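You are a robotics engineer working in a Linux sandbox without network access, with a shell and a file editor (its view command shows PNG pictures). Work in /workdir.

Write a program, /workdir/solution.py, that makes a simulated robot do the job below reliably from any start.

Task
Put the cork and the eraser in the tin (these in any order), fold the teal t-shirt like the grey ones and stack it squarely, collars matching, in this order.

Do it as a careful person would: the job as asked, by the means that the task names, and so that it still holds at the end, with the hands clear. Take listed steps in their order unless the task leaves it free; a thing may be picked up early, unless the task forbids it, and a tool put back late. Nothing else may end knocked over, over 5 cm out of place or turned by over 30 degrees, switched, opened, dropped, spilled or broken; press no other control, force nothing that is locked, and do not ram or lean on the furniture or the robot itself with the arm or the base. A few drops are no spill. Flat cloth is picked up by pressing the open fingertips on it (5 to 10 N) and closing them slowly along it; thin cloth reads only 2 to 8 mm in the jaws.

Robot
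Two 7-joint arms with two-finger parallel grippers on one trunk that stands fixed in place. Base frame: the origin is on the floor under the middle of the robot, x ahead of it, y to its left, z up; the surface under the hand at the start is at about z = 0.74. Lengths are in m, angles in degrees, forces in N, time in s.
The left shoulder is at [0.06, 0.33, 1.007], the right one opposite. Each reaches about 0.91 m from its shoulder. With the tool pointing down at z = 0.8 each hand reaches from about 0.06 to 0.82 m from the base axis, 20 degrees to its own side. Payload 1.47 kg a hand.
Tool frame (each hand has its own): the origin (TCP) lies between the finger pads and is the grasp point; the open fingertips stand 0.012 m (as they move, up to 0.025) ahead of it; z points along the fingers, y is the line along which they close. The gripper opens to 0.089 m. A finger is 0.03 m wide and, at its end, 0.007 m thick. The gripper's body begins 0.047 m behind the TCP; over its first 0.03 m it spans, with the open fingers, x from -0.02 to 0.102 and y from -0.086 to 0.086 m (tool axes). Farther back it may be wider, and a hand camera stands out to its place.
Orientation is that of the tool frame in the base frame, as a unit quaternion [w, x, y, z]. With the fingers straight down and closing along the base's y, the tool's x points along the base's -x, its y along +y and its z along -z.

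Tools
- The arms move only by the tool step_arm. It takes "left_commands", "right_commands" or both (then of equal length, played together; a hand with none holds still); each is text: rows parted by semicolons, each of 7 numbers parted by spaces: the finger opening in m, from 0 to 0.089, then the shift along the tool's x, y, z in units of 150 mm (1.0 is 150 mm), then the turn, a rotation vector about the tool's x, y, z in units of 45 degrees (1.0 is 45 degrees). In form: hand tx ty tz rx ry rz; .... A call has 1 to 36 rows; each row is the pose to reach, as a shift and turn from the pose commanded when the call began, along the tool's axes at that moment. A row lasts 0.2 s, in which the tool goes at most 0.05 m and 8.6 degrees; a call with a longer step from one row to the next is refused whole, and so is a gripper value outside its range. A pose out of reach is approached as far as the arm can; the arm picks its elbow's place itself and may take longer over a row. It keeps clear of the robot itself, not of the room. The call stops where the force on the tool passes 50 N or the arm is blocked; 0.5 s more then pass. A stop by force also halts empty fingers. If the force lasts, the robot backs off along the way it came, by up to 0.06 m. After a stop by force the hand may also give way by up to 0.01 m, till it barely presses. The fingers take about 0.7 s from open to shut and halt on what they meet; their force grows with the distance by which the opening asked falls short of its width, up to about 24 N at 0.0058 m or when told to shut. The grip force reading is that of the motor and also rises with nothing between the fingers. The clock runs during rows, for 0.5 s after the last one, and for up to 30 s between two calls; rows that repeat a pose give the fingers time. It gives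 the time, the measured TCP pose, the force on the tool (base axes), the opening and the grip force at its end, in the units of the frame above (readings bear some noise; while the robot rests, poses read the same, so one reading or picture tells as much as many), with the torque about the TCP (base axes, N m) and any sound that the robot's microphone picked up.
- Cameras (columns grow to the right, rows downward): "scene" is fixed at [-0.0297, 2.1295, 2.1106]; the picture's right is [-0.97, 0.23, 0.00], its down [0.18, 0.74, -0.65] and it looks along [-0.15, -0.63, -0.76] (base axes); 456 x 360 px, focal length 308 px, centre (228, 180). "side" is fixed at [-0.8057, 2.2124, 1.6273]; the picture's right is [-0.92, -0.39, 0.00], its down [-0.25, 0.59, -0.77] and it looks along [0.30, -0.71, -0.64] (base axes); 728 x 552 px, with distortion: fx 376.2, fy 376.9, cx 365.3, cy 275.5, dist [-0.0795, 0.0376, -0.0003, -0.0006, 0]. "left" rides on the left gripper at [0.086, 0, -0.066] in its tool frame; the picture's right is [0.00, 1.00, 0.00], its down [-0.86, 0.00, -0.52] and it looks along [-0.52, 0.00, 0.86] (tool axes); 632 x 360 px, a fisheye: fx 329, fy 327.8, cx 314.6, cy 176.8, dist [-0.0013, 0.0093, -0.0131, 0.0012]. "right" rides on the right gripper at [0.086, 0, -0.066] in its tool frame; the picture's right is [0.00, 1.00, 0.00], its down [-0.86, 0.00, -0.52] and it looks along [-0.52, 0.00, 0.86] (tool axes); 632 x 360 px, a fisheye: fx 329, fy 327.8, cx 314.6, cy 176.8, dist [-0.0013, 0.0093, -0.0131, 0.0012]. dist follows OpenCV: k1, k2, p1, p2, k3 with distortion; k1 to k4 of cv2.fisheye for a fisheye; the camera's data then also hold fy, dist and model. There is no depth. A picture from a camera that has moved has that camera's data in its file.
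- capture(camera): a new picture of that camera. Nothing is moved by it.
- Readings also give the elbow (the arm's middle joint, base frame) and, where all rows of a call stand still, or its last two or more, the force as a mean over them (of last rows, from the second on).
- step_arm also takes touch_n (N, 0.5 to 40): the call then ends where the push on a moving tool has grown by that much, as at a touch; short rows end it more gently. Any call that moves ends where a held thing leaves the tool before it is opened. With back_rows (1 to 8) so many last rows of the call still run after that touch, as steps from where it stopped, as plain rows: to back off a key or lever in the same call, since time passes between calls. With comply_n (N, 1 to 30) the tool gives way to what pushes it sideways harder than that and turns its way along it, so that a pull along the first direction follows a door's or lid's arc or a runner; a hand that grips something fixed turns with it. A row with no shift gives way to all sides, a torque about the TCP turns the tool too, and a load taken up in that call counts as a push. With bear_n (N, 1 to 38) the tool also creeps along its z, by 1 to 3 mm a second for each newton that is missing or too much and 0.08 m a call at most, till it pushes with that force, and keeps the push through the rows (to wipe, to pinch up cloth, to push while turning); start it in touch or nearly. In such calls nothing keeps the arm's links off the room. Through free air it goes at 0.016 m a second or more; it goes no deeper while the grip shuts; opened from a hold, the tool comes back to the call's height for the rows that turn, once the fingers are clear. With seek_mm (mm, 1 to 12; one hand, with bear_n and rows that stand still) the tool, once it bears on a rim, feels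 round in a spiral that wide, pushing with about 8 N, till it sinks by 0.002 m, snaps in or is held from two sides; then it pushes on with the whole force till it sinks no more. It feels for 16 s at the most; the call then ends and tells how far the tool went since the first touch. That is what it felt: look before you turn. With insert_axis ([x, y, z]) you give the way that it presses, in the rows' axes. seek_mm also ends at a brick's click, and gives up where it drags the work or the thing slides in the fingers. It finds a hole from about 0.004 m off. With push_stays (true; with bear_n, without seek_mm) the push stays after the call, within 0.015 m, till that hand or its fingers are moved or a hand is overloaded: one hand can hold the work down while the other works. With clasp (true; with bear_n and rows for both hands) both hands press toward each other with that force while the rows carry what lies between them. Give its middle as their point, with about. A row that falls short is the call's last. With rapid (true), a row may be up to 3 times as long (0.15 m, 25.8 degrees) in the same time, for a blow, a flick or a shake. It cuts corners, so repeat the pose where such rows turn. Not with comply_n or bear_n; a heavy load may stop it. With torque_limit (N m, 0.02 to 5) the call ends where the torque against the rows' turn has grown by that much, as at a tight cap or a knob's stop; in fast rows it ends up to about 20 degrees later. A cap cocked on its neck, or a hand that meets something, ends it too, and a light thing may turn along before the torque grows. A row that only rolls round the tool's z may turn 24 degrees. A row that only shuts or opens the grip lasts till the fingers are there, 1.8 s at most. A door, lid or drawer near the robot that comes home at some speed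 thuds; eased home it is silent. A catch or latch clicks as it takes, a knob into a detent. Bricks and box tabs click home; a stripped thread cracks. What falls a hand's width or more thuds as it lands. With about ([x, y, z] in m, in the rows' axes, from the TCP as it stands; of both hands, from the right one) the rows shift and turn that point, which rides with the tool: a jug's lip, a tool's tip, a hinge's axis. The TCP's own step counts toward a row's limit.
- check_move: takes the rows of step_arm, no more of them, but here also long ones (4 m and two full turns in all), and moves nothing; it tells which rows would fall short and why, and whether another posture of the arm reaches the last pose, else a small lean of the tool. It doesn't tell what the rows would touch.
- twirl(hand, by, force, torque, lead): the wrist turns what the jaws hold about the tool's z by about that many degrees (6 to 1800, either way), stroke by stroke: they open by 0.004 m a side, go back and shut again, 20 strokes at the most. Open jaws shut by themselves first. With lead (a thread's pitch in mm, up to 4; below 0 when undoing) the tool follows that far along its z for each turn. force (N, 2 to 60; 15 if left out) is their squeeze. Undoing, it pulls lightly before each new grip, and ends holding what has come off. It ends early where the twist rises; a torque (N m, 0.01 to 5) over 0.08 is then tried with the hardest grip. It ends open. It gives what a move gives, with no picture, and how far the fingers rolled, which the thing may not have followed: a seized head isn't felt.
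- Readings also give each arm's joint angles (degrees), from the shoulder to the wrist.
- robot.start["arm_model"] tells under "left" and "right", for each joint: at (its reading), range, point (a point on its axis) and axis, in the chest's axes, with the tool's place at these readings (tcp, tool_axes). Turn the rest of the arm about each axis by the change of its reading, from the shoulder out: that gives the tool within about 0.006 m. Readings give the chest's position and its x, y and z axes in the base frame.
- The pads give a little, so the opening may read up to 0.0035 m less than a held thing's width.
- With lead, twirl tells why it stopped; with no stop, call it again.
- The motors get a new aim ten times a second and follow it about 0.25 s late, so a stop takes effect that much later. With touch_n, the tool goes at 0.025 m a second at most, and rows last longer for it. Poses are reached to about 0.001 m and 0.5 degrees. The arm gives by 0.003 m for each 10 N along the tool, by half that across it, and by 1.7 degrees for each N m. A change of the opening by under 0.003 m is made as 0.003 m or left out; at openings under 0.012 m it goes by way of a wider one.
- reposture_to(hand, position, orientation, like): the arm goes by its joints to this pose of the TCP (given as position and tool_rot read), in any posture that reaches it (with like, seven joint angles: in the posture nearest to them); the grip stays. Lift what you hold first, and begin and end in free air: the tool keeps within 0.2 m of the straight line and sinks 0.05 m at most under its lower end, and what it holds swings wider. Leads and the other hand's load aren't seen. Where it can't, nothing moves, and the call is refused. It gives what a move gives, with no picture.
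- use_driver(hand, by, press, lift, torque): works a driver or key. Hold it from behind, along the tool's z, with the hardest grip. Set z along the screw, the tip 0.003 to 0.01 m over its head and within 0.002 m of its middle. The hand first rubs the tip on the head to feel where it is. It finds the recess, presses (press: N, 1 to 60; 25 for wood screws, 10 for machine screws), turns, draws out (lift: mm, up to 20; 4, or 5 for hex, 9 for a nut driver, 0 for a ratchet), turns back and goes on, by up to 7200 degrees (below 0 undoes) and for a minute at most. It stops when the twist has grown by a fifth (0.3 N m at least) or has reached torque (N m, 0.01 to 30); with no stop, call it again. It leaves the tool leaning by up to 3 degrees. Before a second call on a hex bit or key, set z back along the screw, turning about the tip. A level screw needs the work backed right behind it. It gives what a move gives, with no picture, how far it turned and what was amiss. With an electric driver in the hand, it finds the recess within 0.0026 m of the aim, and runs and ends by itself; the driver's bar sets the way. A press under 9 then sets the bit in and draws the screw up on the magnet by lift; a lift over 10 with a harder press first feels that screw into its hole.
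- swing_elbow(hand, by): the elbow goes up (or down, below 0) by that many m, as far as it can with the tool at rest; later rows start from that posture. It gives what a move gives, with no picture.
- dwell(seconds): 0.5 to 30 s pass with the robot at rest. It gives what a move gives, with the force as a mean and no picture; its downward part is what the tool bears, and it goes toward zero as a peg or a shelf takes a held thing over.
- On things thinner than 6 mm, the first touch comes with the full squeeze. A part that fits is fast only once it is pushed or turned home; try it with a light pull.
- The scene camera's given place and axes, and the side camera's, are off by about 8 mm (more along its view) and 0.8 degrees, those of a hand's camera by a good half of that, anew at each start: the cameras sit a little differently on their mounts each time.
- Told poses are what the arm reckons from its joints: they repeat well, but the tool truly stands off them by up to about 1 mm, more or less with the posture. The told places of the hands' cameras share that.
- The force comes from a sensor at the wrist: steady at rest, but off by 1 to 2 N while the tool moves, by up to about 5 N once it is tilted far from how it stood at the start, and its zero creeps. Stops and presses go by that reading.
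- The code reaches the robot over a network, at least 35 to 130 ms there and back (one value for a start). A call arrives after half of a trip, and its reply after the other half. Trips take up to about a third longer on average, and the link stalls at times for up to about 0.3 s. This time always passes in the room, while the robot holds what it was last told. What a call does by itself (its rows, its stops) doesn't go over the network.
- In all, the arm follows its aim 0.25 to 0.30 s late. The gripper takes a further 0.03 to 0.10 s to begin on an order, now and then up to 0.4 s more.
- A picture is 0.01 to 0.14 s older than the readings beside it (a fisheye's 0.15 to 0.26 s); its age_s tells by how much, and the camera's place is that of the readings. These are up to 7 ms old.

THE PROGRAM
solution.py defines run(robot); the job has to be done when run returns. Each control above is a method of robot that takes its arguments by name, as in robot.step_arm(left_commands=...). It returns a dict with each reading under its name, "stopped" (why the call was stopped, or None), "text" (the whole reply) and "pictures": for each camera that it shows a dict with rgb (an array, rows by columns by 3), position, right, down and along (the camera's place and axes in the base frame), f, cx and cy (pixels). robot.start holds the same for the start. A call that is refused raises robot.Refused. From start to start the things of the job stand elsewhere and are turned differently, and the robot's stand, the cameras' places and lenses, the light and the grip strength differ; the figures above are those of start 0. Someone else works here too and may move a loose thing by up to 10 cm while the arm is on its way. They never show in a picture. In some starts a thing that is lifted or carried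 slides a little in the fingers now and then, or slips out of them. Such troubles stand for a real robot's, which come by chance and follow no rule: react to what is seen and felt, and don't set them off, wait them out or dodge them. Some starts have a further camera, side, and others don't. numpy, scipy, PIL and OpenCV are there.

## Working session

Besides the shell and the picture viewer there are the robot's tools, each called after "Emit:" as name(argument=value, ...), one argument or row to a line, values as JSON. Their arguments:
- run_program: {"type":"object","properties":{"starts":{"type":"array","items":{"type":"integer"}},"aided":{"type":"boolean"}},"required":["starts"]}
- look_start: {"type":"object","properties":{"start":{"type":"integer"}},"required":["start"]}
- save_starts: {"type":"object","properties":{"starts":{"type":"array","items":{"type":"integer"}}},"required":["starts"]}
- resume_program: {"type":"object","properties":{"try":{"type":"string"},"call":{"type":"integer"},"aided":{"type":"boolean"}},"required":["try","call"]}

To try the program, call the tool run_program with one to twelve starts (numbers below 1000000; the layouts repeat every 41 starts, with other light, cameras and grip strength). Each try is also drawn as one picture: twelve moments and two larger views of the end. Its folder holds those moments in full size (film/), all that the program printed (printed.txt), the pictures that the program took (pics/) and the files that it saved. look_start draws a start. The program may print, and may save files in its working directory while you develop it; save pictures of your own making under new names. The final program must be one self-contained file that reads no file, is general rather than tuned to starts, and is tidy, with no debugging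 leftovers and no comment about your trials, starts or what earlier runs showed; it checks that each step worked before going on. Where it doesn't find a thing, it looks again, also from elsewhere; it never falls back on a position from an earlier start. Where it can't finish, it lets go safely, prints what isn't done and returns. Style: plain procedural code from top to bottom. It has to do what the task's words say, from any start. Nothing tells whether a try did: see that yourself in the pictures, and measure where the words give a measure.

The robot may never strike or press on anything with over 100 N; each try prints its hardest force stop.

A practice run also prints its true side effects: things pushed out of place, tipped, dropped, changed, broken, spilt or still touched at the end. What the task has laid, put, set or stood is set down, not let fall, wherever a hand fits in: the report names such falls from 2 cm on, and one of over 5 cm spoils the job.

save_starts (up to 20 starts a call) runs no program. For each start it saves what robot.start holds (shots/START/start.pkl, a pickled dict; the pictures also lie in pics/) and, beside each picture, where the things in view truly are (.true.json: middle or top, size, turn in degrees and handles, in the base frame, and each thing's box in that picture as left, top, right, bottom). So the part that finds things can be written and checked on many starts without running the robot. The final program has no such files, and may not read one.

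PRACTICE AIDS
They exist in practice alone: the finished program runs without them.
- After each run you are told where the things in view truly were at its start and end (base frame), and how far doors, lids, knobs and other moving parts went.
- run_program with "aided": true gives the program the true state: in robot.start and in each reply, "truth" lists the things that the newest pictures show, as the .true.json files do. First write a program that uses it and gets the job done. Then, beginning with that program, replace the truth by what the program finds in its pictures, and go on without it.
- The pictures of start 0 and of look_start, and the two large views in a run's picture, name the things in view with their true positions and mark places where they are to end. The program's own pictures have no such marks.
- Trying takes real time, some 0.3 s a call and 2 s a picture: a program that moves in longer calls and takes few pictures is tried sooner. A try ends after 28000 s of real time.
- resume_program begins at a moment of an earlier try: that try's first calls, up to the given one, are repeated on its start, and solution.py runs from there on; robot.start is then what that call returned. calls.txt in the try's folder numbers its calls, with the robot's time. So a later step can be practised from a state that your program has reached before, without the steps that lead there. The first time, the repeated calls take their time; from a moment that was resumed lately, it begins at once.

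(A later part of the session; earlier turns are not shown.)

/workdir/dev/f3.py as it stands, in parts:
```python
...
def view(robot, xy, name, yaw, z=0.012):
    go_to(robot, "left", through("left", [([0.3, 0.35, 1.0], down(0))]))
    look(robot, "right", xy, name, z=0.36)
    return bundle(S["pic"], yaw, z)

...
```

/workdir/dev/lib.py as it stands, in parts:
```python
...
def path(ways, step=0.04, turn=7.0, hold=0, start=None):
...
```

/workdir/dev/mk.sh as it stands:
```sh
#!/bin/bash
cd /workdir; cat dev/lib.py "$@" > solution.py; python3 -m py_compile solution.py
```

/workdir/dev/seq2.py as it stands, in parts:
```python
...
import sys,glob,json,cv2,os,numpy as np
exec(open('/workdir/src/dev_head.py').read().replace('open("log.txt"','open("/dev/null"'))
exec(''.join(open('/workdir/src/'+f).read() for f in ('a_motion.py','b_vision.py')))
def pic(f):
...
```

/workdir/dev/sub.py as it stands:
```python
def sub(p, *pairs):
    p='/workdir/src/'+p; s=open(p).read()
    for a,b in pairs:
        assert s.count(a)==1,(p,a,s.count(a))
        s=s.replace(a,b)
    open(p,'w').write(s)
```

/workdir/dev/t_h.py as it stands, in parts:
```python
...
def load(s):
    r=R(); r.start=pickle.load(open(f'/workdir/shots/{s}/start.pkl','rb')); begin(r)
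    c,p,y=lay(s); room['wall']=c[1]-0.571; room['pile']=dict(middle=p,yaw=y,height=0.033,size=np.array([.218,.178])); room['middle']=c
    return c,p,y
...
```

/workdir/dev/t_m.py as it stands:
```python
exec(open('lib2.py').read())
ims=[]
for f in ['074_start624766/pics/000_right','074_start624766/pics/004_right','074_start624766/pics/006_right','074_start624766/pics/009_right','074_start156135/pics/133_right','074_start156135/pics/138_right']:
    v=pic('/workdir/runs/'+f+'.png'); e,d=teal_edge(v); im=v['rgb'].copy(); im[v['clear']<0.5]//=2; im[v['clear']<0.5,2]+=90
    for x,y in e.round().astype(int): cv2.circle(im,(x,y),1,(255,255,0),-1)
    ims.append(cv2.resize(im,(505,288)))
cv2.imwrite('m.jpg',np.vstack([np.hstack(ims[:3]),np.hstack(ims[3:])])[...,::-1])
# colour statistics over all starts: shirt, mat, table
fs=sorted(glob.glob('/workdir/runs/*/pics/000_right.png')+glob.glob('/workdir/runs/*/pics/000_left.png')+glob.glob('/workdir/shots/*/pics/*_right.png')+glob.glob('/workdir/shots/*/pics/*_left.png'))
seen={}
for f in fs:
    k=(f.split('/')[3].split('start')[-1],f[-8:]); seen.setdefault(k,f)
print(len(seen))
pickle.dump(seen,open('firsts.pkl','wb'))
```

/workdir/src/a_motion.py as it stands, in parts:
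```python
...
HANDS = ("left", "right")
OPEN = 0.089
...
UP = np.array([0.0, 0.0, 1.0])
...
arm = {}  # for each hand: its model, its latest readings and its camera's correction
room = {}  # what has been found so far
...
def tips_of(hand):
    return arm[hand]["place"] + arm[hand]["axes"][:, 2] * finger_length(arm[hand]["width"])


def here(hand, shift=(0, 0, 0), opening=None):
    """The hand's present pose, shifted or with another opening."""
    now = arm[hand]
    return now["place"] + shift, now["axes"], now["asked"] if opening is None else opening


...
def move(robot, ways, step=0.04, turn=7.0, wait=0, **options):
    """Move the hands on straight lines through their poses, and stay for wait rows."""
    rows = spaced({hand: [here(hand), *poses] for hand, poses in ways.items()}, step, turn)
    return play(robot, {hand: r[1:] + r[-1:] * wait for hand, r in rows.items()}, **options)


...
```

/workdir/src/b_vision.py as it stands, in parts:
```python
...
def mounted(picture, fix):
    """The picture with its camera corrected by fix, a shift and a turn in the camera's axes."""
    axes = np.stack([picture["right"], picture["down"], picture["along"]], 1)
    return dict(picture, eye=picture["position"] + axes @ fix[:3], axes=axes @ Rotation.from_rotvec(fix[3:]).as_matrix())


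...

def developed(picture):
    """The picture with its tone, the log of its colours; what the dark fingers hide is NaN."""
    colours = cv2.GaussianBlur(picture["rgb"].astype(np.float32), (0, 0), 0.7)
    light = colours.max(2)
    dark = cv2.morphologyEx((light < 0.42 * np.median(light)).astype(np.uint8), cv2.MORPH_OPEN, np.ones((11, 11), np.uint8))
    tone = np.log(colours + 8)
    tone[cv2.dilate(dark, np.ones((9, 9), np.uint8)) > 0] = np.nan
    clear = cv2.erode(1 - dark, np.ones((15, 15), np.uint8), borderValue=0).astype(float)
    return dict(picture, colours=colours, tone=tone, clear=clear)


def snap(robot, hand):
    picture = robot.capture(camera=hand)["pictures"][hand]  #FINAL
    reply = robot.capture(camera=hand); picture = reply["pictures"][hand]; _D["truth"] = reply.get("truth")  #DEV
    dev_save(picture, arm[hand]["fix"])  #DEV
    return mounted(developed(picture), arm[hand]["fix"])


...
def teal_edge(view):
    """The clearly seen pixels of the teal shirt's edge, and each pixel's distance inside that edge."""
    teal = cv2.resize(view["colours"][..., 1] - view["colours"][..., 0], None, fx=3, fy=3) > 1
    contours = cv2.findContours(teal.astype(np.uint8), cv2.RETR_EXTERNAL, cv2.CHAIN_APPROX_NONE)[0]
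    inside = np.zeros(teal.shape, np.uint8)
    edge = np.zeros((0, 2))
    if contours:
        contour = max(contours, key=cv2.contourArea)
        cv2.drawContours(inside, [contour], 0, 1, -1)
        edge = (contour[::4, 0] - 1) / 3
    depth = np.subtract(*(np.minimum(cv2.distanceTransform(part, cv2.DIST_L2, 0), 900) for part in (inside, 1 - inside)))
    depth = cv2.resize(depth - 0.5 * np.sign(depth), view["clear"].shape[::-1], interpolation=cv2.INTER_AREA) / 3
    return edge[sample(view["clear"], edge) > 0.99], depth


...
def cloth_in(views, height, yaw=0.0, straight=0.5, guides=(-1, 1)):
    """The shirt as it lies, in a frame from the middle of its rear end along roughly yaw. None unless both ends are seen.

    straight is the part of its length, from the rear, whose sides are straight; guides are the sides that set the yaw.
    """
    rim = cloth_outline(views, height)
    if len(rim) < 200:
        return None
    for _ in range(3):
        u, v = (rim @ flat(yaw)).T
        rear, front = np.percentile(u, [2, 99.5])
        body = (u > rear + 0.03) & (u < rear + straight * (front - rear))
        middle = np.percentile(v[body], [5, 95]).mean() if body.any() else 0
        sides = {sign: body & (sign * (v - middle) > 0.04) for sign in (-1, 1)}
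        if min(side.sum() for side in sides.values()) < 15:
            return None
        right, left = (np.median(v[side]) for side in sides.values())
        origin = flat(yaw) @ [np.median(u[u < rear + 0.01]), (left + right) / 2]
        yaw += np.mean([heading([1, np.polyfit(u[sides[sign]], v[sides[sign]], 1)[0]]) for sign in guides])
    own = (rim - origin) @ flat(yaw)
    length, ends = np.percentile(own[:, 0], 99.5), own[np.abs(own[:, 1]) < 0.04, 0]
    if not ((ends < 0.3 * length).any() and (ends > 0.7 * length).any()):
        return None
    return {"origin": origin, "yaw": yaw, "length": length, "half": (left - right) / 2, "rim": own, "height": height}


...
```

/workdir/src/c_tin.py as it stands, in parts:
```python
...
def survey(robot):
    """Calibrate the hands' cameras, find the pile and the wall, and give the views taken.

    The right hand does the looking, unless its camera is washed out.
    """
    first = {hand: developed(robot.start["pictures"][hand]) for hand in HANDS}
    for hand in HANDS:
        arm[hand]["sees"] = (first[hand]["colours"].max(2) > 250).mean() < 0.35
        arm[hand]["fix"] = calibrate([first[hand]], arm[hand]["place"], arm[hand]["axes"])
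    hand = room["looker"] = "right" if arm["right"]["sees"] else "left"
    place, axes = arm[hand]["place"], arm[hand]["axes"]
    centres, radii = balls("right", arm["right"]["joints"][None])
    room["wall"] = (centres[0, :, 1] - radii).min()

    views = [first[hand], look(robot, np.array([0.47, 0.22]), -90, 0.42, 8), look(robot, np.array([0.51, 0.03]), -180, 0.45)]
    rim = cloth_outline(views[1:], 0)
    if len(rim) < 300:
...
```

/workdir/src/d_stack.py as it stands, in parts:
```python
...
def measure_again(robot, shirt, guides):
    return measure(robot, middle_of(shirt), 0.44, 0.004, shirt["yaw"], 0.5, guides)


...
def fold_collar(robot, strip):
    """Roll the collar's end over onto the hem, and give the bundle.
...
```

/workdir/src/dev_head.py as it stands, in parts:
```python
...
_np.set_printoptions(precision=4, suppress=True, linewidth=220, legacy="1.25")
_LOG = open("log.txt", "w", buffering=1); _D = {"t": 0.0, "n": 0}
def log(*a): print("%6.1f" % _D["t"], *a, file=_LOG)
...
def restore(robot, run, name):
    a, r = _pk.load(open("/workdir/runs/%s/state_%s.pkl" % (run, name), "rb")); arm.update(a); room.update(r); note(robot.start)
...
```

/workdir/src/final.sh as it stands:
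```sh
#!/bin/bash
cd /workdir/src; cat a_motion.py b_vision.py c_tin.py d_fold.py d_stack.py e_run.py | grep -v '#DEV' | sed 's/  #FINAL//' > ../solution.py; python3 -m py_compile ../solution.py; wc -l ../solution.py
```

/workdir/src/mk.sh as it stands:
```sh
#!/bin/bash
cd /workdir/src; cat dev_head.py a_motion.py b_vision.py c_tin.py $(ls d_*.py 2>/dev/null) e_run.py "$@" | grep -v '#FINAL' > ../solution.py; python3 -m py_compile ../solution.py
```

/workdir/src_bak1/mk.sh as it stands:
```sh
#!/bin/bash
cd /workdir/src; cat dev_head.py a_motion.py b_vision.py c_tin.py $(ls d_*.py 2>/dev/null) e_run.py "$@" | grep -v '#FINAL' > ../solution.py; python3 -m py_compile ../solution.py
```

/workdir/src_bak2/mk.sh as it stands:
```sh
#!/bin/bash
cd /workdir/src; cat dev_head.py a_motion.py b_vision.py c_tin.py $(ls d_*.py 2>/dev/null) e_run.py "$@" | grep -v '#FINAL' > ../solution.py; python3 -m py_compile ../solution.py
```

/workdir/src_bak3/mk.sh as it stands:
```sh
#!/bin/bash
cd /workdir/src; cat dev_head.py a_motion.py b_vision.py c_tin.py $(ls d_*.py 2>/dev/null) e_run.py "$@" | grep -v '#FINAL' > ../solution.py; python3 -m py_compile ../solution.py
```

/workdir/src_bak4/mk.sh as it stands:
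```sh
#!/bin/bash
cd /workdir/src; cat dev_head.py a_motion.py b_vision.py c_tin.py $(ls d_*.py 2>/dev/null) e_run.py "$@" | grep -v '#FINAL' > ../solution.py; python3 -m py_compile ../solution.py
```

```bash
cd /workdir; cp -r src src_bak5; cd dev; grep -n "developed" ../src/*.py *.py | cut -c1-150; python3 - <<'E'
from sub import sub
sub('b_vision.py',
('''def developed(picture):
    """The picture with its tone, the log of its colours; what the dark fingers hide is NaN."""
''','''def colour_cast(picture):
    """How much greener than it is the camera shows the teal shirt, which fills much of this picture."""
    red, green, _ = np.moveaxis(cv2.blur(picture["rgb"].astype(np.float32), (5, 5)) + 8, -1, 0)
    ratio = green / red
    return np.median(ratio[ratio > 0.82 * np.percentile(ratio, 96)]) / 1.455


def developed(picture, hand):
    """The picture with its tone (the log of its colours, NaN where it is dark), how teal it is and where it is clear of fingers."""
'''),
('''    clear = cv2.erode(1 - dark, np.ones((15, 15), np.uint8), borderValue=0).astype(float)
    return dict(picture, colours=colours, tone=tone, clear=clear)
''','''    dark[:, np.abs(np.arange(dark.shape[1]) - picture["cx"]) < 900 * arm[hand]["width"]] = 0
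    clear = cv2.erode(1 - dark, np.ones((15, 15), np.uint8), borderValue=0).astype(float)
    return dict(picture, tone=tone, teal=colours[..., 1] + 8 - arm[hand]["cast"] * (colours[..., 0] + 8), clear=clear)
'''),
('mounted(developed(picture), arm','mounted(developed(picture, hand), arm'),
('cv2.resize(view["colours"][..., 1] - view["colours"][..., 0], None, fx=3, fy=3) > 1','cv2.resize(view["teal"], None, fx=3, fy=3) > 1'),
('own[np.abs(own[:, 1]) < 0.04, 0]','own[np.abs(own[:, 1]) < 0.3 * (left - right), 0]'),
)
sub('c_tin.py',
('''    first = {hand: developed(robot.start["pictures"][hand]) for hand in HANDS}
    for hand in HANDS:
        arm[hand]["sees"] = (first[hand]["colours"].max(2) > 250).mean() < 0.35
''','''    first = {}
    for hand in HANDS:
        picture = robot.start["pictures"][hand]
        arm[hand].update(sees=(picture["rgb"].max(2) > 250).mean() < 0.35, cast=colour_cast(picture))
        first[hand] = developed(picture, hand)
'''))
E
grep -n '"colours"' ../src/[a-e]_*.py
cat > lib2.py <<'E'
import sys,glob,json,cv2,os,pickle,numpy as np
exec(open('/workdir/src/dev_head.py').read().replace('open("log.txt"','open("/dev/null"'))
exec(''.join(open('/workdir/src/'+f).read() for f in ('a_motion.py','b_vision.py','c_tin.py','d_fold.py','d_stack.py')))
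def raw(f):
    p={k:np.array(v) if isinstance(v,list) else v for k,v in json.load(open(f[:-4]+'.json')).items()}; p['rgb']=cv2.imread(f)[...,::-1].copy(); return p
def pic(f):
    h='left' if 'left' in f else 'right'
    arm[h]={'width':OPEN,'cast':colour_cast(raw(sorted(glob.glob(os.path.dirname(f)+'/*_%s.png'%h))[0]))}
    return developed(raw(f),h)
E
sed -i 's/^# colour statistics.*/sys.exit()/' t_m.py; python3 t_m.py
cat > t_m3.py <<'E'
exec(open('lib2.py').read())
seen=pickle.load(open('firsts.pkl','rb')); K,R=pickle.load(open('cstat.pkl','rb'))
C=np.array([np.log(colour_cast(raw(seen[k]))) for k in K]); d=C-(R[:,0]-0.375)
print(np.percentile(C,[0,5,50,95,100]),np.percentile(d,[0,5,50,95,100]))
S=[]
for k in K:
    p=raw(seen[k]); arm['left']={'width':OPEN,'cast':colour_cast(p)}; S.append(((developed(p,'left')['teal']>1).mean(),(p['rgb'].max(2)>250).mean()))
S=np.array(S); print(np.percentile(S[:,0],[0,1,5,50,95,100])); print(np.sort(S[:,1])[-6:])
E
python3 t_m3.py
```

```text
../src/b_vision.py:38:def developed(picture):
../src/b_vision.py:53:    return mounted(developed(picture), arm[hand]["fix"])
../src/c_tin.py:10:    first = {hand: developed(robot.start["pictures"][hand]) for hand in HANDS}
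fin.py:5:    p={k:np.array(v) if isinstance(v,list) else v for k,v in json.load(open(f[:-4]+'.json')).items()}; p['rgb']=cv2.imread(f)[...,::-1].copy(
lib2.py:6:def pic(f): return developed(raw(f))
load.py:5:    d=pickle.load(open('/workdir/runs/%s/v%02d.pkl'%(run,n),'rb')); return mounted(developed(d['pic']),d['fix'])
seq.py:5:    p={k:np.array(v) if isinstance(v,list) else v for k,v in json.load(open(f[:-4]+'.json')).items()}; p['rgb']=cv2.imread(f)[...,::-1].copy(
seq2.py:6:    p={k:np.array(v) if isinstance(v,list) else v for k,v in json.load(open(f[:-4]+'.json')).items()}; p['rgb']=cv2.imread(f)[...,::-1].copy
solution_072.py:401:def developed(picture):
solution_072.py:414:    return mounted(developed(picture), arm[hand]["fix"])
solution_072.py:697:    first = {hand: developed(robot.start["pictures"][hand]) for hand in HANDS}
solution_073.py:401:def developed(picture):
solution_073.py:414:    return mounted(developed(picture), arm[hand]["fix"])
solution_073.py:697:    first = {hand: developed(robot.start["pictures"][hand]) for hand in HANDS}
t_v.py:9:    P={n:developed(d['pic']) for n,d in D.items()}
[-0.143  -0.0525  0.0009  0.063   0.1879] [-0.0032 -0.0014  0.0004  0.0014  0.0023]
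[0.1508 0.1627 0.1934 0.2636 0.3408 0.7348]
[0.0991 0.1021 0.1295 0.1611 0.1911 0.8291]
```

View /workdir/dev/m.jpg

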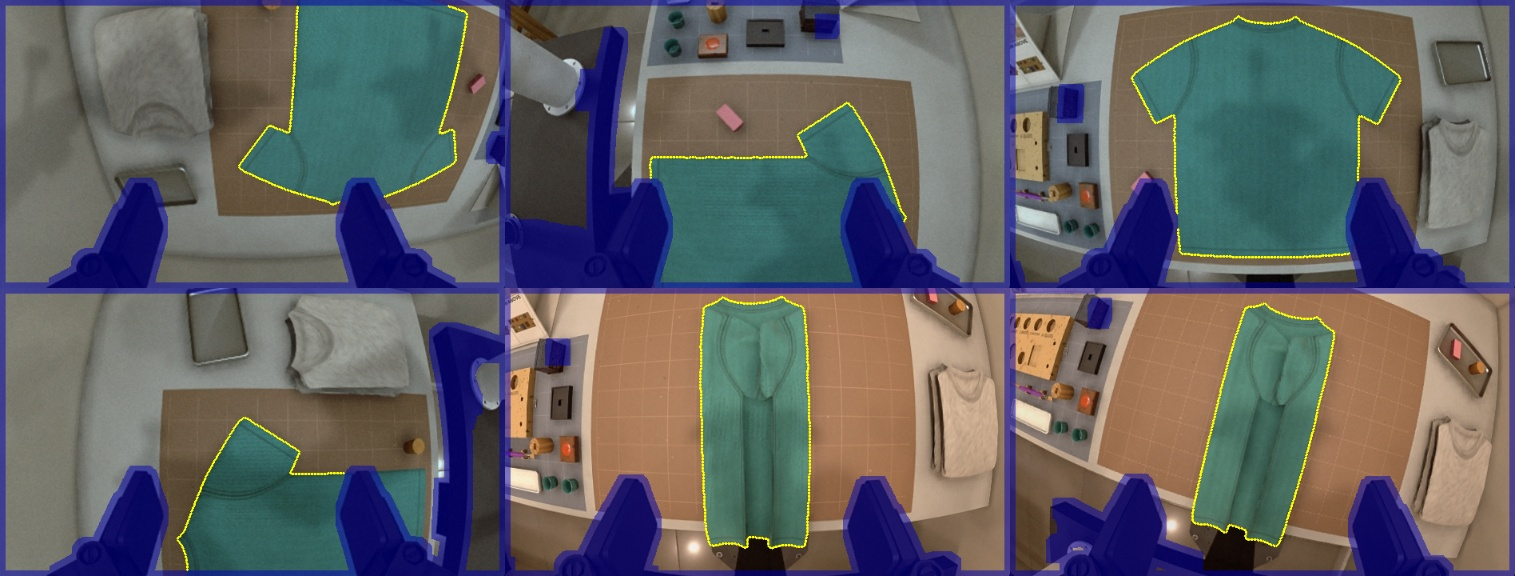

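```bash
cd /workdir/dev; sed -i 's/^def pic(f):$/def pic_old(f):/' fin.py seq2.py; python3 - <<'E'
import re
for f in ('fin.py','seq2.py'):
    s=open(f).read()
    s=s.replace('def pic_old(f):',"exec(open('/workdir/dev/lib2.py').read())\ndef pic_old(f):")
    open(f,'w').write(s)
E
../src/mk.sh
```

```text
(no output)
```

Emit:
run_program(
  starts=[456618,780506,624766,156135],
)

```text
start 456618: the program ran to its end; ended at 317 s after 165 calls; force stops 0; side effects: none; picture: runs/075_start456618/film.png
truly, at the start (base frame, m): cork middle [0.355, -0.184, 0.757], turned -100.0 degrees; tin top [0.757, -0.277, 0.744], turned -104.0 degrees; eraser middle [0.3, 0.3, 0.748], turned -71.0 degrees; teal t-shirt middle [0.521, 0.07, 0.742], its own corners (two of the hem, then the upper outer ends) [[0.29, -0.096, 0.742], [0.289, 0.237, 0.742], [0.636, 0.323, 0.743], [0.636, -0.182, 0.743]], the middle of its top edge [0.724, 0.07, 0.742], 100% lying open; folded grey t-shirt middle [0.465, -0.333, 0.771], turned -91.0 degrees; folded grey t-shirt middle [0.475, -0.331, 0.75], turned -94.0 degrees; palette middle [0.393, 0.433, 0.749], turned -90.0 degrees; thimble cup middle [0.32, 0.431, 0.753], turned -90.0 degrees; model cradle middle [0.486, 0.46, 0.747], turned -90.0 degrees; wooden painting handle middle [0.398, 0.503, 0.768], turned -90.0 degrees; thimble cup middle [0.32, 0.493, 0.753], turned -90.0 degrees; coal store middle [0.582, 0.49, 0.774], turned -90.0 degrees; tin middle [0.757, -0.277, 0.75], turned -104.0 degrees
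truly, at the end (base frame, m): cork middle [0.752, -0.306, 0.761], turned -124.0 degrees; tin top [0.757, -0.277, 0.744], turned -104.0 degrees; eraser middle [0.762, -0.237, 0.752], turned -173.0 degrees; teal t-shirt middle [0.458, -0.33, 0.794], its own corners (two of the hem, then the upper outer ends) [[0.557, -0.298, 0.792], [0.548, -0.357, 0.794], [0.502, -0.288, 0.802], [0.469, -0.285, 0.804]], the middle of its top edge [0.567, -0.342, 0.785], 27% lying open; drip tray middle [0.315, 0.629, 0.746], turned -90.0 degrees; purple brush middle [0.374, 0.616, 0.756], turned 1.0 degrees; thimble cup middle [0.32, 0.493, 0.753], turned -90.0 degrees; wooden painting handle middle [0.398, 0.503, 0.768], turned -90.0 degrees; thimble cup middle [0.32, 0.431, 0.753], turned -90.0 degrees; red round brush middle [0.332, 0.822, 0.756], turned 1.0 degrees; red round brush middle [0.374, 0.822, 0.756], turned 1.0 degrees; palette middle [0.393, 0.433, 0.749], turned -90.0 degrees; model cradle middle [0.486, 0.46, 0.747], turned -90.0 degrees

start 780506: the program ran to its end; ended at 291 s after 157 calls; force stops 0; side effects: none; picture: runs/075_start780506/film.png
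truly, at the start (base frame, m): cork middle [0.266, -0.164, 0.757], turned -95.0 degrees; tin top [0.647, -0.295, 0.744], turned -103.0 degrees; eraser middle [0.405, 0.318, 0.748], turned -56.0 degrees; teal t-shirt middle [0.471, 0.07, 0.742], its own corners (two of the hem, then the upper outer ends) [[0.24, -0.096, 0.742], [0.239, 0.237, 0.742], [0.586, 0.323, 0.743], [0.586, -0.182, 0.743]], the middle of its top edge [0.674, 0.07, 0.742], 100% lying open; folded grey t-shirt middle [0.355, -0.31, 0.771], turned -97.0 degrees; folded grey t-shirt middle [0.365, -0.314, 0.75], turned -100.0 degrees; palette middle [0.343, 0.433, 0.749], turned -90.0 degrees; tin middle [0.647, -0.295, 0.75], turned -103.0 degrees; model cradle middle [0.436, 0.46, 0.747], turned -90.0 degrees; thimble cup middle [0.27, 0.431, 0.753], turned -90.0 degrees; coal store middle [0.532, 0.49, 0.774], turned -90.0 degrees; wooden painting handle middle [0.348, 0.503, 0.768], turned -90.0 degrees
truly, at the end (base frame, m): cork middle [0.644, -0.328, 0.761], turned -134.0 degrees; tin top [0.647, -0.295, 0.744], turned -103.0 degrees; eraser middle [0.66, -0.259, 0.752], turned -173.0 degrees; teal t-shirt middle [0.348, -0.307, 0.794], its own corners (two of the hem, then the upper outer ends) [[0.452, -0.284, 0.794], [0.439, -0.34, 0.797], [0.395, -0.271, 0.802], [0.37, -0.248, 0.805]], the middle of its top edge [0.455, -0.326, 0.791], 27% lying open; purple brush middle [0.324, 0.616, 0.756], turned 1.0 degrees; drip tray middle [0.265, 0.629, 0.746], turned -90.0 degrees; wooden painting handle middle [0.348, 0.503, 0.768], turned -90.0 degrees; thimble cup middle [0.27, 0.493, 0.753], turned -90.0 degrees; thimble cup middle [0.27, 0.431, 0.753], turned -90.0 degrees; red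 round brush middle [0.282, 0.822, 0.756], turned 1.0 degrees; palette middle [0.343, 0.433, 0.749], turned -90.0 degrees; red round brush middle [0.324, 0.822, 0.756], turned 1.0 degrees; model cradle middle [0.436, 0.46, 0.747], turned -90.0 degrees; coal store middle [0.532, 0.49, 0.774], turned -90.0 degrees

start 624766: the program ran to its end; ended at 327 s after 167 calls; force stops 0; side effects: none; picture: runs/075_start624766/film.png
truly, at the start (base frame, m): cork middle [0.326, -0.187, 0.757], turned -97.0 degrees; tin top [0.68, -0.417, 0.744], turned -80.0 degrees; eraser middle [0.427, 0.25, 0.748], turned 134.0 degrees; teal t-shirt middle [0.521, 0.02, 0.742], its own corners (two of the hem, then the upper outer ends) [[0.29, -0.147, 0.742], [0.29, 0.186, 0.742], [0.636, 0.272, 0.743], [0.636, -0.232, 0.743]], the middle of its top edge [0.724, 0.02, 0.742], 100% lying open; folded grey t-shirt middle [0.441, -0.372, 0.771], turned -90.0 degrees; folded grey t-shirt middle [0.451, -0.369, 0.75], turned -93.0 degrees; palette middle [0.393, 0.383, 0.749], turned -90.0 degrees; thimble cup middle [0.32, 0.381, 0.753], turned -90.0 degrees
truly, at the end (base frame, m): cork middle [0.693, -0.444, 0.761], turned -134.0 degrees; tin top [0.68, -0.417, 0.744], turned -80.0 degrees; eraser middle [0.677, -0.376, 0.752], turned -4.0 degrees; teal t-shirt middle [0.435, -0.373, 0.793], its own corners (two of the hem, then the upper outer ends) [[0.534, -0.341, 0.792], [0.527, -0.396, 0.791], [0.469, -0.324, 0.802], [0.457, -0.305, 0.804]], the middle of its top edge [0.541, -0.378, 0.787], 28% lying open; drip tray middle [0.315, 0.579, 0.746], turned -90.0 degrees; purple brush middle [0.374, 0.566, 0.756], turned 1.0 degrees; red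 round brush middle [0.332, 0.772, 0.756], turned 1.0 degrees; thimble cup middle [0.32, 0.443, 0.753], turned -90.0 degrees; red round brush middle [0.374, 0.772, 0.756], turned 1.0 degrees; wooden painting handle middle [0.398, 0.453, 0.768], turned -90.0 degrees; thimble cup middle [0.32, 0.381, 0.753], turned -90.0 degrees; palette middle [0.393, 0.383, 0.749], turned -90.0 degrees; stubby brown paint pot middle [0.435, 0.877, 0.775], turned -90.0 degrees

start 156135: the program ran to its end; ended at 329 s after 170 calls; force stops 0; side effects: none; picture: runs/075_start156135/film.png
truly, at the start (base frame, m): cork middle [0.388, -0.223, 0.757], turned -51.0 degrees; tin top [0.759, -0.398, 0.744], turned -112.0 degrees; eraser middle [0.423, 0.314, 0.748], turned 24.0 degrees; teal t-shirt middle [0.571, 0.02, 0.742], its own corners (two of the hem, then the upper outer ends) [[0.34, -0.146, 0.742], [0.339, 0.187, 0.742], [0.686, 0.273, 0.743], [0.686, -0.232, 0.743]], the middle of its top edge [0.774, 0.02, 0.742], 100% lying open; palette middle [0.443, 0.383, 0.749], turned -90.0 degrees; folded grey t-shirt middle [0.5, -0.417, 0.771], turned -89.0 degrees; thimble cup middle [0.37, 0.381, 0.753], turned -90.0 degrees; folded grey t-shirt middle [0.51, -0.413, 0.75], turned -91.0 degrees; model cradle middle [0.536, 0.41, 0.747], turned -90.0 degrees; wooden painting handle middle [0.448, 0.453, 0.768], turned -90.0 degrees; thimble cup middle [0.37, 0.443, 0.753], turned -90.0 degrees; coal store middle [0.632, 0.44, 0.774], turned -90.0 degrees
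truly, at the end (base frame, m): cork middle [0.751, -0.431, 0.761], turned -77.0 degrees; tin top [0.76, -0.398, 0.744], turned -113.0 degrees; eraser middle [0.772, -0.362, 0.752], turned -3.0 degrees; teal t-shirt middle [0.494, -0.414, 0.794], its own corners (two of the hem, then the upper outer ends) [[0.591, -0.378, 0.791], [0.585, -0.433, 0.794], [0.526, -0.358, 0.801], [0.52, -0.379, 0.804]], the middle of its top edge [0.6, -0.409, 0.785], 26% lying open; drip tray middle [0.365, 0.579, 0.746], turned -90.0 degrees; purple brush middle [0.424, 0.566, 0.756], turned 1.0 degrees; red round brush middle [0.382, 0.772, 0.756], turned 1.0 degrees; thimble cup middle [0.37, 0.443, 0.753], turned -90.0 degrees; red round brush middle [0.424, 0.772, 0.756], turned 1.0 degrees; wooden painting handle middle [0.448, 0.453, 0.768], turned -90.0 degrees; thimble cup middle [0.37, 0.381, 0.753], turned -90.0 degrees
```

```bash
cd /workdir; cat src/x10.py; grep -n -A40 "checkpoint strip" runs/075_start456618/log.txt | cut -c1-200; cat > src/x14.py <<'E'


def run(robot):
    restore(robot, "075_start456618", "strip")
    for h in HANDS: arm[h]["asked"] = OPEN if arm[h]["width"] > 0.08 else arm[h]["width"]
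    _step = robot.step_arm
    try:
        strip = measure_again(robot, dict(room["strip"], origin=room["strip"]["origin"] - [0.015, 0]), (-1, 1))
        fold_collar(robot, strip)
    except Exception:
        import traceback; log("!! " + traceback.format_exc())
E
src/mk.sh x14.py
```

```text
_play = play
def play(robot, rows, **o):
    n = len(next(iter(rows.values())))
    if o or n < 8: return _play(robot, rows, **o)
    for i in range(0, n, 2):
        if not _play(robot, {h: r[i:i + 2] for h, r in rows.items()}): return False
        if wall_gap("right", arm["right"]["joints"][None])[0] < 0.005: raise Stuck("wall")
    return True
def run(robot):
    begin(robot)
    try:
        views = survey(robot); stow(robot, "cork", "eraser", views)
    except Stuck as e: print(e)
111: 179.1 == checkpoint strip
112- 179.1 plan ['right'] 0.00 gap 0.287 wall 0.109 faults 0.00 0.00
113- 179.1 swing right 0.00 low 0.121 0.091 0.091 wall 0.083 stray 0.012 2
114- 189.0 pressed | l tip=[0.2503 0.6198 0.3154] F=[ 0.3 -0.1 -0.7] w=0.0261 | r tip=[0.3925 0.0703 0.0041] F=[-0.6 -1.4  3.5] w=0.0861
115- 190.0 slid | l tip=[0.2504 0.6198 0.3154] F=[ 0.1  0.  -0.8] w=0.0261 | r tip=[0.3859 0.0704 0.0041] F=[ 2.  -0.9  4.3] w=0.0861
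116- 193.2 plan ['right'] 0.00 gap 0.333 wall 0.105 faults 0.00 0.00
117- 193.2 swing right 0.00 low 0.112 0.112 0.121 wall 0.105 stray 0.009 2
118- 199.3 picture v21
119- 199.3 cloth [0.2743 0.067 ] yaw 1.1 len 0.4457 half 0.0874
120- 199.3    left  [88. 88. 87. 87. 88. 89. 90. 89. 89. 89. 89.] right [87. 87. 87. 88. 88. 88. 88. 87. 88. 88. 86.]
121- 199.3    end   [431. 444. 439. 433. 432. 435. 442. 443. 433.]
122- 199.3 plan ['left', 'right'] 0.00 gap 0.094 wall 0.070 faults 0.00 0.00
123- 199.3 swing right 0.00 low 0.121 0.104 0.104 wall 0.105 stray 0.037 2
124- 202.6 swing left 0.00 low 0.121 0.088 0.104 wall 0.627 stray 0.118 2
125- 206.7 picture v22
126- 206.7 still there? 299 [0.0022 0.0028 0.0034]
127- 211.8 pressed | l tip=[0.6985 0.1436 0.0039] F=[-0.5  1.   6.4] w=0.0408 | r tip=[0.7016 0.0097 0.0039] F=[ 0.  -0.8  5.5] w=0.0399
128- 214.5 pinched | l tip=[0.68   0.1425 0.0047] F=[2.  0.  5.5] w=0.0057 | r tip=[0.6829 0.0104 0.0051] F=[ 0.3 -0.1  5.4] w=0.0024
129- 216.8 tugged | l tip=[0.7342 0.1456 0.0078] F=[ 0.1 -0.2  0.1] w=0.0036 | r tip=[0.7401 0.0084 0.0084] F=[-1.1 -0.4  1.4] w=0.0021
130- 223.9 over | l tip=[0.3513 0.1404 0.0251] F=[0.5 0.  0. ] w=0.0036 | r tip=[0.3526 0.004  0.026 ] F=[-0.1 -0.5  0.6] w=0.0021
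131- 228.8 swing left 0.00 low 0.121 0.121 0.121 wall 0.626 stray 0.119 2
132- 232.9 plan ['right'] 0.00 gap 0.213 wall 0.099 faults 0.00 0.00
133- 232.9 swing right 0.00 low 0.121 0.121 0.121 wall 0.068 stray 0.005 2
134- 236.2 picture v23
135- 236.2 cloth [0.5318 0.0711] yaw 181.6 len 0.2229 half 0.0876
136- 236.2    left  [88. 88. 88. 88. 87.] right [90. 88. 88. 88. 92.]
137- 236.2    end   [210. 212. 216. 214. 212. 215. 221. 215. 209.]
138- 236.2 == checkpoint bundle
139- 236.2 plan ['right'] 0.00 gap 0.418 wall 0.049 faults 0.00 0.00
140- 236.2 swing right 0.00 low 0.121 0.121 0.121 wall 0.049 stray 0.037 2
141- 238.3    posture right [ 26.  -4.   4. 124. -33.  83. 131.] [ 37.  -4.  -7. 124. -33.  84. 132.]
142- 238.3 picture v24
143- 238.3 plan ['right'] 0.00 gap 0.441 wall 0.075 faults 0.00 0.00
144- 238.3 swing right 0.00 low 0.121 0.121 0.121 wall 0.046 stray 0.005 2
145- 239.8 picture v25
146- 239.8 pile {'middle': array([ 0.4654, -0.3309]), 'yaw': -0.4827521927660996, 'height': 0.031900011376135115, 'size': array([0.2191, 0.1808]), 'score': 0.7326444406998408}
147- 239.8 plan ['right'] 0.00 gap 0.294 wall 0.109 faults 0.00 0.00
148- 239.8 swing right 0.00 low 0.121 0.103 0.103 wall 0.075 stray 0.026 2
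149- 253.8 pressed | l tip=[0.2499 0.6198 0.3151] F=[ 0.3  0.3 -0.6] w=0.0255 | r tip=[0.4013 0.068  0.0113] F=[-0.6 -0.2  3.5] w=0.0864
150- 262.3 slid | l tip=[0.2499 0.6198 0.3151] F=[ 0.3  0.3 -0.7] w=0.0255 | r tip=[ 0.5626 -0.0085  0.0095] F=[-1.2  0.6  3.6] w=0.0864
151- 264.8 plan ['right'] 0.00 gap 0.338 wall 0.079 faults 0.00 0.00
```

Emit:
resume_program(
  try="074_start456618",
  call=105,
)

```text
start 456618: the program ran to its end; ended at 235 s after 19 calls; force stops 0; side effects: none; picture: runs/076_start456618/film.png
truly, at the start (base frame, m): cork middle [0.355, -0.184, 0.757], turned -100.0 degrees; tin top [0.757, -0.277, 0.744], turned -104.0 degrees; eraser middle [0.3, 0.3, 0.748], turned -71.0 degrees; teal t-shirt middle [0.521, 0.07, 0.742], its own corners (two of the hem, then the upper outer ends) [[0.29, -0.096, 0.742], [0.289, 0.237, 0.742], [0.636, 0.323, 0.743], [0.636, -0.182, 0.743]], the middle of its top edge [0.724, 0.07, 0.742], 100% lying open; folded grey t-shirt middle [0.465, -0.333, 0.771], turned -91.0 degrees; folded grey t-shirt middle [0.475, -0.331, 0.75], turned -94.0 degrees; palette middle [0.393, 0.433, 0.749], turned -90.0 degrees; thimble cup middle [0.32, 0.431, 0.753], turned -90.0 degrees; model cradle middle [0.486, 0.46, 0.747], turned -90.0 degrees; wooden painting handle middle [0.398, 0.503, 0.768], turned -90.0 degrees; thimble cup middle [0.32, 0.493, 0.753], turned -90.0 degrees; coal store middle [0.582, 0.49, 0.774], turned -90.0 degrees; tin middle [0.757, -0.277, 0.75], turned -104.0 degrees
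truly, at the end (base frame, m): cork middle [0.75, -0.306, 0.761], turned -123.0 degrees; tin top [0.757, -0.277, 0.744], turned -104.0 degrees; eraser middle [0.768, -0.24, 0.752], turned -173.0 degrees; teal t-shirt middle [0.427, 0.069, 0.754], its own corners (two of the hem, then the upper outer ends) [[0.337, 0.046, 0.757], [0.338, 0.088, 0.756], [0.399, 0.04, 0.769], [0.405, 0.021, 0.768]], the middle of its top edge [0.32, 0.061, 0.742], 26% lying open; drip tray middle [0.315, 0.629, 0.746], turned -90.0 degrees; purple brush middle [0.374, 0.616, 0.756], turned 1.0 degrees; thimble cup middle [0.32, 0.493, 0.753], turned -90.0 degrees; wooden painting handle middle [0.398, 0.503, 0.768], turned -90.0 degrees; thimble cup middle [0.32, 0.431, 0.753], turned -90.0 degrees; red round brush middle [0.332, 0.822, 0.756], turned 1.0 degrees; red round brush middle [0.374, 0.822, 0.756], turned 1.0 degrees; palette middle [0.393, 0.433, 0.749], turned -90.0 degrees; model cradle middle [0.486, 0.46, 0.747], turned -90.0 degrees
```

```bash
cd /workdir; cat runs/074_start456618/pics/135_right.json | tr -d '\n ' | cut -c1-500; echo; cat $(ls runs/076_start456618/pics/*_right.json | tail -2 | head -1) | tr -d '\n ' | cut -c1-500; echo; sed -n 1,16p runs/076_start456618/log.txt | cut -c1-180; cat > src/x15.py <<'E'


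def run(robot):
    print(robot.start["text"])
    restore(robot, "075_start456618", "strip")
    for h in HANDS: arm[h]["asked"] = 0.04
    print({h: tips_of(h) for h in HANDS}, {h: arm[h]["model"]["range"] for h in HANDS})
    for i in range(3):
        move(robot, {h: [here(h, 0.03 * UP)] for h in HANDS})
        print(_D["last"]["text"])
E
src/mk.sh x15.py
```

```text
{"position":[0.7001,-0.0852,0.9188],"right":[-0.9954,-0.0345,-0.0897],"down":[-0.0834,0.7745,0.6271],"along":[0.0478,0.6317,-0.7737],"f":329.0,"cx":314.6,"cy":176.8,"fy":327.8,"dist":[-0.0013,0.0093,-0.0131,0.0012],"model":"fisheye","age_s":0.17}

{"position":[0.6948,-0.0852,0.919],"right":[-0.997,-0.037,-0.0686],"down":[-0.0718,0.7766,0.6259],"along":[0.0301,0.6289,-0.7769],"f":329.0,"cx":314.6,"cy":176.8,"fy":327.8,"dist":[-0.0013,0.0093,-0.0131,0.0012],"model":"fisheye","age_s":0.184}

 197.7 plan ['right'] 0.00 gap 0.328 wall 0.103 faults 0.00 0.00
 197.7 swing right 0.00 low 0.121 0.121 0.121 wall 0.103 stray 0.000 2
 198.7 picture v01
 198.7 cloth [0.2765 0.0655] yaw 2.0 len 0.4394 half 0.0890
 198.7    left  [88. 89. 89. 90. 90. 90. 90. 89. 89. 89.] right [86. 88. 89. 89. 90. 89. 89. 88. 89. 88.]
 198.7    end   [431. 439. 435. 431. 431. 435. 441. 438. 430.]
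 198.7 plan ['left', 'right'] 0.00 gap 0.094 wall 0.071 faults 0.00 0.00
 198.7 swing right 0.00 low 0.121 0.104 0.104 wall 0.104 stray 0.037 2
 201.6 swing left 0.00 low 0.121 0.087 0.104 wall 0.631 stray 0.114 2
 205.6 picture v02
 205.6 still there? 305 [0.0021 0.0031 0.0038]
 210.0 pressed | l tip=[0.6939 0.148  0.0049] F=[-0.6  0.9  5.5] w=0.0399 | r tip=[0.6967 0.0134 0.0036] F=[-0.6 -0.8  5.5] w=0.0399
 212.7 pinched | l tip=[0.6759 0.146  0.0057] F=[1. 0. 6.] w=0.0060 | r tip=[0.6788 0.0139 0.0044] F=[ 0.8 -0.3  6.2] w=0.0051
 215.4 tugged | l tip=[0.7302 0.1505 0.0084] F=[ 0.  -0.9  0.6] w=0.0045 | r tip=[0.734  0.0138 0.0082] F=[-0.9  0.   0.8] w=0.0051
 222.5 over | l tip=[0.3524 0.1374 0.0262] F=[ 0.4 -0.5  0.6] w=0.0039 | r tip=[0.358  0.0038 0.0258] F=[-0.1 -0.1  0.6] w=0.0048
 227.7 swing left 0.00 low 0.121 0.121 0.121 wall 0.621 stray 0.121 2
```

Emit:
resume_program(
  try="074_start456618",
  call=111,
)

```text
start 456618: the program ran to its end; ended at 211 s after 3 calls; force stops 0; side effects: none; picture: runs/077_start456618/film.png
truly, at the start (base frame, m): cork middle [0.355, -0.184, 0.757], turned -100.0 degrees; tin top [0.757, -0.277, 0.744], turned -104.0 degrees; eraser middle [0.3, 0.3, 0.748], turned -71.0 degrees; teal t-shirt middle [0.521, 0.07, 0.742], its own corners (two of the hem, then the upper outer ends) [[0.29, -0.096, 0.742], [0.289, 0.237, 0.742], [0.636, 0.323, 0.743], [0.636, -0.182, 0.743]], the middle of its top edge [0.724, 0.07, 0.742], 100% lying open; folded grey t-shirt middle [0.465, -0.333, 0.771], turned -91.0 degrees; folded grey t-shirt middle [0.475, -0.331, 0.75], turned -94.0 degrees; palette middle [0.393, 0.433, 0.749], turned -90.0 degrees; thimble cup middle [0.32, 0.431, 0.753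], turned -90.0 degrees; model cradle middle [0.486, 0.46, 0.747], turned -90.0 degrees; wooden painting handle middle [0.398, 0.503, 0.768], turned -90.0 degrees; thimble cup middle [0.32, 0.493, 0.753], turned -90.0 degrees; coal store middle [0.582, 0.49, 0.774], turned -90.0 degrees; tin middle [0.757, -0.277, 0.75], turned -104.0 degrees
truly, at the end (base frame, m): cork middle [0.75, -0.306, 0.761], turned -123.0 degrees; tin top [0.757, -0.277, 0.744], turned -104.0 degrees; eraser middle [0.768, -0.24, 0.752], turned -173.0 degrees; teal t-shirt middle [0.509, 0.071, 0.748], its own corners (two of the hem, then the upper outer ends) [[0.28, 0.046, 0.759], [0.283, 0.088, 0.758], [0.618, 0.051, 0.747], [0.616, 0.032, 0.745]], the middle of its top edge [0.711, 0.072, 0.742], 51% lying open; tin middle [0.757, -0.277, 0.75], turned -104.0 degrees; coal store middle [0.582, 0.49, 0.774], turned -90.0 degrees; model cradle middle [0.486, 0.46, 0.747], turned -90.0 degrees; folded grey t-shirt middle [0.475, -0.331, 0.75], turned -94.0 degrees; folded grey t-shirt middle [0.465, -0.333, 0.771], turned -91.0 degrees; palette middle [0.393, 0.433, 0.749], turned -90.0 degrees
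eft_grasp_force: 0.0
left_joint angles: [3.9, 47.3, 13.6, 73.5, -1.6, 60.8, 106.3]
left_elbow: [0.3089, 0.2999, 1.1681]
right_position: [0.7005, 0.0076, 0.8321]
right_tool_rot: [-0.03, 0.717, -0.693, -0.067]
right_force: [-0.1, -0.1, 0.3]
right_wrist_torque: [0.01, -0.02, 0.0]
right_gripper_width: 0.0399
right_grasp_force: 0.0
right_joint angles: [24.2, 73.5, 4.1, 23.5, 4.5, 82.5, 112.9]
right_elbow: [0.328, -0.2051, 1.04]
left joints allow a turn about the tool's z of: [300.0, -80.0]
right joints allow a turn about the tool's z of: [0.0, 0.0]
chest position: [-0.0002, 0.0001, 1.0069]
chest axes: [[1.0, 0.0, 0.0], [0.0, 1.0, 0.0], [0.0, 0.0, 1.0]]
time_s: 209.3
left_position: [0.6937, 0.1515, 0.8525]
left_tool_rot: [0.034, 0.691, 0.719, -0.067]
left_force: [0.3, 0.4, 0.0]
left_wrist_torque: [-0.06, 0.03, -0.02]
left_gripper_width: 0.0405
left_grasp_force: 0.1
left_joint angles: [4.1, 45.2, 13.6, 71.8, -1.1, 64.3, 106.5]
left_elbow: [0.302, 0.2999, 1.177]
right_position: [0.7005, 0.0076, 0.8321]
right_tool_rot: [-0.031, 0.717, -0.694, -0.066]
right_force: [-0.2, -0.3, 0.3]
right_wrist_torque: [0.03, -0.03, -0.01]
right_gripper_width: 0.0399
right_grasp_force: 0.1
right_joint angles: [24.2, 73.5, 4.1, 23.5, 4.5, 82.5, 112.9]
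right_elbow: [0.328, -0.2051, 1.04]
right hand out of reach, approached as far as the arm can: row 1 (row 1: the arm is stretched; short by 0.03 m and 0.0 degrees)
left joints allow a turn about the tool's z of: [300.0, -80.0]
right joints allow a turn about the tool's z of: [60.0, -290.0]
chest position: [-0.0003, 0.0001, 1.0069]
chest axes: [[1.0, 0.0, 0.0001], [0.0, 1.0, 0.0], [-0.0001, 0.0, 1.0]]
time_s: 211.3
left_position: [0.6936, 0.152, 0.8823]
left_tool_rot: [0.033, 0.692, 0.718, -0.068]
left_force: [0.3, 0.0, -0.7]
left_wrist_torque: [-0.02, 0.05, -0.02]
left_gripper_width: 0.0405
left_grasp_force: 0.0
left_joint angles: [4.1, 43.7, 13.8, 69.3, -0.9, 68.4, 106.8]
left_elbow: [0.2981, 0.2998, 1.1839]
right_position: [0.6987, 0.0068, 0.862]
right_tool_rot: [-0.033, 0.717, -0.694, -0.065]
right_force: [-0.2, -0.2, 0.1]
right_wrist_torque: [0.03, -0.03, 0.0]
right_gripper_width: 0.0399
right_grasp_force: 0.2
right_joint angles: [24.2, 71.9, 4.4, 21.6, 4.2, 85.6, 113.4]
right_elbow: [0.3271, -0.2048, 1.048]
left joints allow a turn about the tool's z of: [300.0, -80.0]
right joints allow a turn about the tool's z of: [0.0, 0.0]
chest position: [-0.0002, 0.0001, 1.0069]
chest axes: [[1.0, 0.0, 0.0], [0.0, 1.0, 0.0], [0.0, 0.0, 1.0]]
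```

```bash
cd /workdir; head -48 runs/077_start456618/printed.txt | cut -c1-400; grep -h "pressed" runs/0[56]*/log.txt | awk '{print}' | grep -E "r tip=\[ ?0\.(69|7)" | head -5; python3 - <<'E'
import pickle,glob,numpy as np
# J4 of the arms at far pinches in logged runs
out=[]
for f in glob.glob('/workdir/runs/0[567]*/joints.pkl'):
    fh=open(f,'rb'); m={'left':999,'right':999}
    try:
        while True:
            t,rows,b,a=pickle.load(fh)
            for h in a: m[h]=min(m[h],a[h][3])
    except EOFError: pass
    out.append((m['right'],m['left'],f.split('/')[3]))
for o in sorted(out)[:14]: print(o)
E
```

```text
time_s: 206.8
left_position: [0.6938, 0.1516, 0.7932]
left_tool_rot: [0.033, 0.692, 0.718, -0.067]
left_force: [-0.1, 0.3, -0.7]
left_wrist_torque: [-0.08, 0.01, -0.02]
left_gripper_width: 0.0405
left_grasp_force: 0.2
left_joint angles: [4.0, 49.7, 13.6, 74.1, -2.1, 57.7, 106.3]
left_elbow: [0.315, 0.2998, 1.158]
right_position: [0.7029, 0.0089, 0.8025]
right_tool_rot: [-0.03, 0.717, -0.693, -0.066]
right_force: [0.1, -0.8, 0.0]
right_wrist_torque: [0.11, 0.01, 0.0]
right_gripper_width: 0.0399
right_grasp_force: 0.0
right_joint angles: [24.3, 76.0, 4.1, 23.6, 4.5, 79.8, 112.6]
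right_elbow: [0.3292, -0.204, 1.0269]
right hand out of reach, approached as far as the arm can: row 1 (row 1: the arm is stretched; short by 0.01 m and 0.0 degrees)
left joints allow a turn about the tool's z of: [300.0, -80.0]
right joints allow a turn about the tool's z of: [60.0, -290.0]
chest position: [-0.0002, 0.0001, 1.0069]
chest axes: [[1.0, 0.0, 0.0001], [0.0, 1.0, 0.0], [-0.0001, 0.0, 1.0]]
{'left': array([0.6927, 0.1482, 0.7697]), 'right': array([0.7016, 0.0121, 0.7789])} {'left': [[-175.0, 175.0], [-116.0, 118.0], [-175.0, 175.0], [-3.0, 181.0], [-175.0, 175.0], [-95.0, 178.0], [-175.0, 175.0]], 'right': [[-175.0, 175.0], [-116.0, 118.0], [-175.0, 175.0], [-3.0, 181.0], [-175.0, 175.0], [-95.0, 178.0], [-175.0, 175.0]]}
time_s: 208.4
left_position: [0.693, 0.1523, 0.8209]
left_tool_rot: [0.033, 0.691, 0.719, -0.068]
left_force: [0.4, 0.2, -0.6]
left_wrist_torque: [-0.05, 0.07, -0.03]
left_gripper_width: 0.0405
left_grasp_force: 0.0
left_joint angles: [3.9, 47.3, 13.6, 73.5, -1.6, 60.8, 106.3]
left_elbow: [0.3089, 0.2999, 1.1681]
right_position: [0.7005, 0.0076, 0.8321]
right_tool_rot: [-0.03, 0.717, -0.693, -0.067]
right_force: [-0.1, -0.1, 0.3]
right_wrist_torque: [0.01, -0.02, 0.0]
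right_gripper_width: 0.0399
right_grasp_force: 0.0
right_joint angles: [24.2, 73.5, 4.1, 23.5, 4.5, 82.5, 112.9]
right_elbow: [0.328, -0.2051, 1.04]
left joints allow a turn about the tool's z of: [300.0, -80.0]
right joints allow a turn about the tool's z of: [0.0, 0.0]
chest position: [-0.0002, 0.0001, 1.0069]
chest axes: [[1.0, 0.0, 0.0], [0.0, 1.0, 0.0], [0.0, 0.0, 1.0]]
time_s: 209.3
left_position: [0.6937, 0.1515, 0.8525]
left_tool_rot: [0.034, 0.691, 0.719, -0.067]
left_force: [0.3, 0.4, 0.0]
 209.9 pressed | l tip=[0.7021 0.139  0.0053] F=[-1.7  0.4  6.2] w=0.0408 | r tip=[0.7035 0.0048 0.004 ] F=[ 0.2 -0.5  5.5] w=0.0405
 219.3 pressed | l tip=[0.7015 0.0819 0.0038] F=[0.1 0.6 5.8] w=0.0405 | r tip=[ 0.6997 -0.053   0.0045] F=[-0.6 -1.1  6.7] w=0.0409
 206.8 pressed | l tip=[0.7036 0.0873 0.0047] F=[-0.7  1.1  6.8] w=0.0403 | r tip=[ 0.6987 -0.0453  0.0034] F=[-0.1 -0.2  5.7] w=0.0400
 204.7 pressed | l tip=[0.7023 0.0895 0.0053] F=[-0.5  0.9  6.4] w=0.0404 | r tip=[ 0.6965 -0.0453  0.0043] F=[-0.6 -0.7  6.1] w=0.0404
 210.7 pressed | l tip=[0.6939 0.1467 0.0039] F=[-0.2  0.8  6.4] w=0.0403 | r tip=[0.7018 0.0123 0.0038] F=[-0.8 -1.2  5.7] w=0.0403
(np.float64(18.6), np.float64(47.4), '059_start835092')
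(np.float64(21.6), np.float64(69.3), '077_start456618')
(np.float64(25.3), np.float64(44.3), '058_start457569')
(np.float64(28.3), np.float64(45.6), '075_start456618')
(np.float64(28.8), np.float64(52.5), '063_start498493')
(np.float64(30.9), np.float64(51.9), '063_start367623')
(np.float64(33.1), np.float64(45.6), '051_start489891')
(np.float64(35.8), np.float64(58.3), '076_start456618')
(np.float64(35.9), np.float64(66.8), '071_start37')
(np.float64(36.0), np.float64(57.6), '063_start457971')
(np.float64(42.7), np.float64(54.8), '063_start260019')
(np.float64(45.9), np.float64(43.7), '063_start853529')
(np.float64(46.1), np.float64(54.3), '063_start671344')
(np.float64(46.8), np.float64(42.4), '075_start156135')
```

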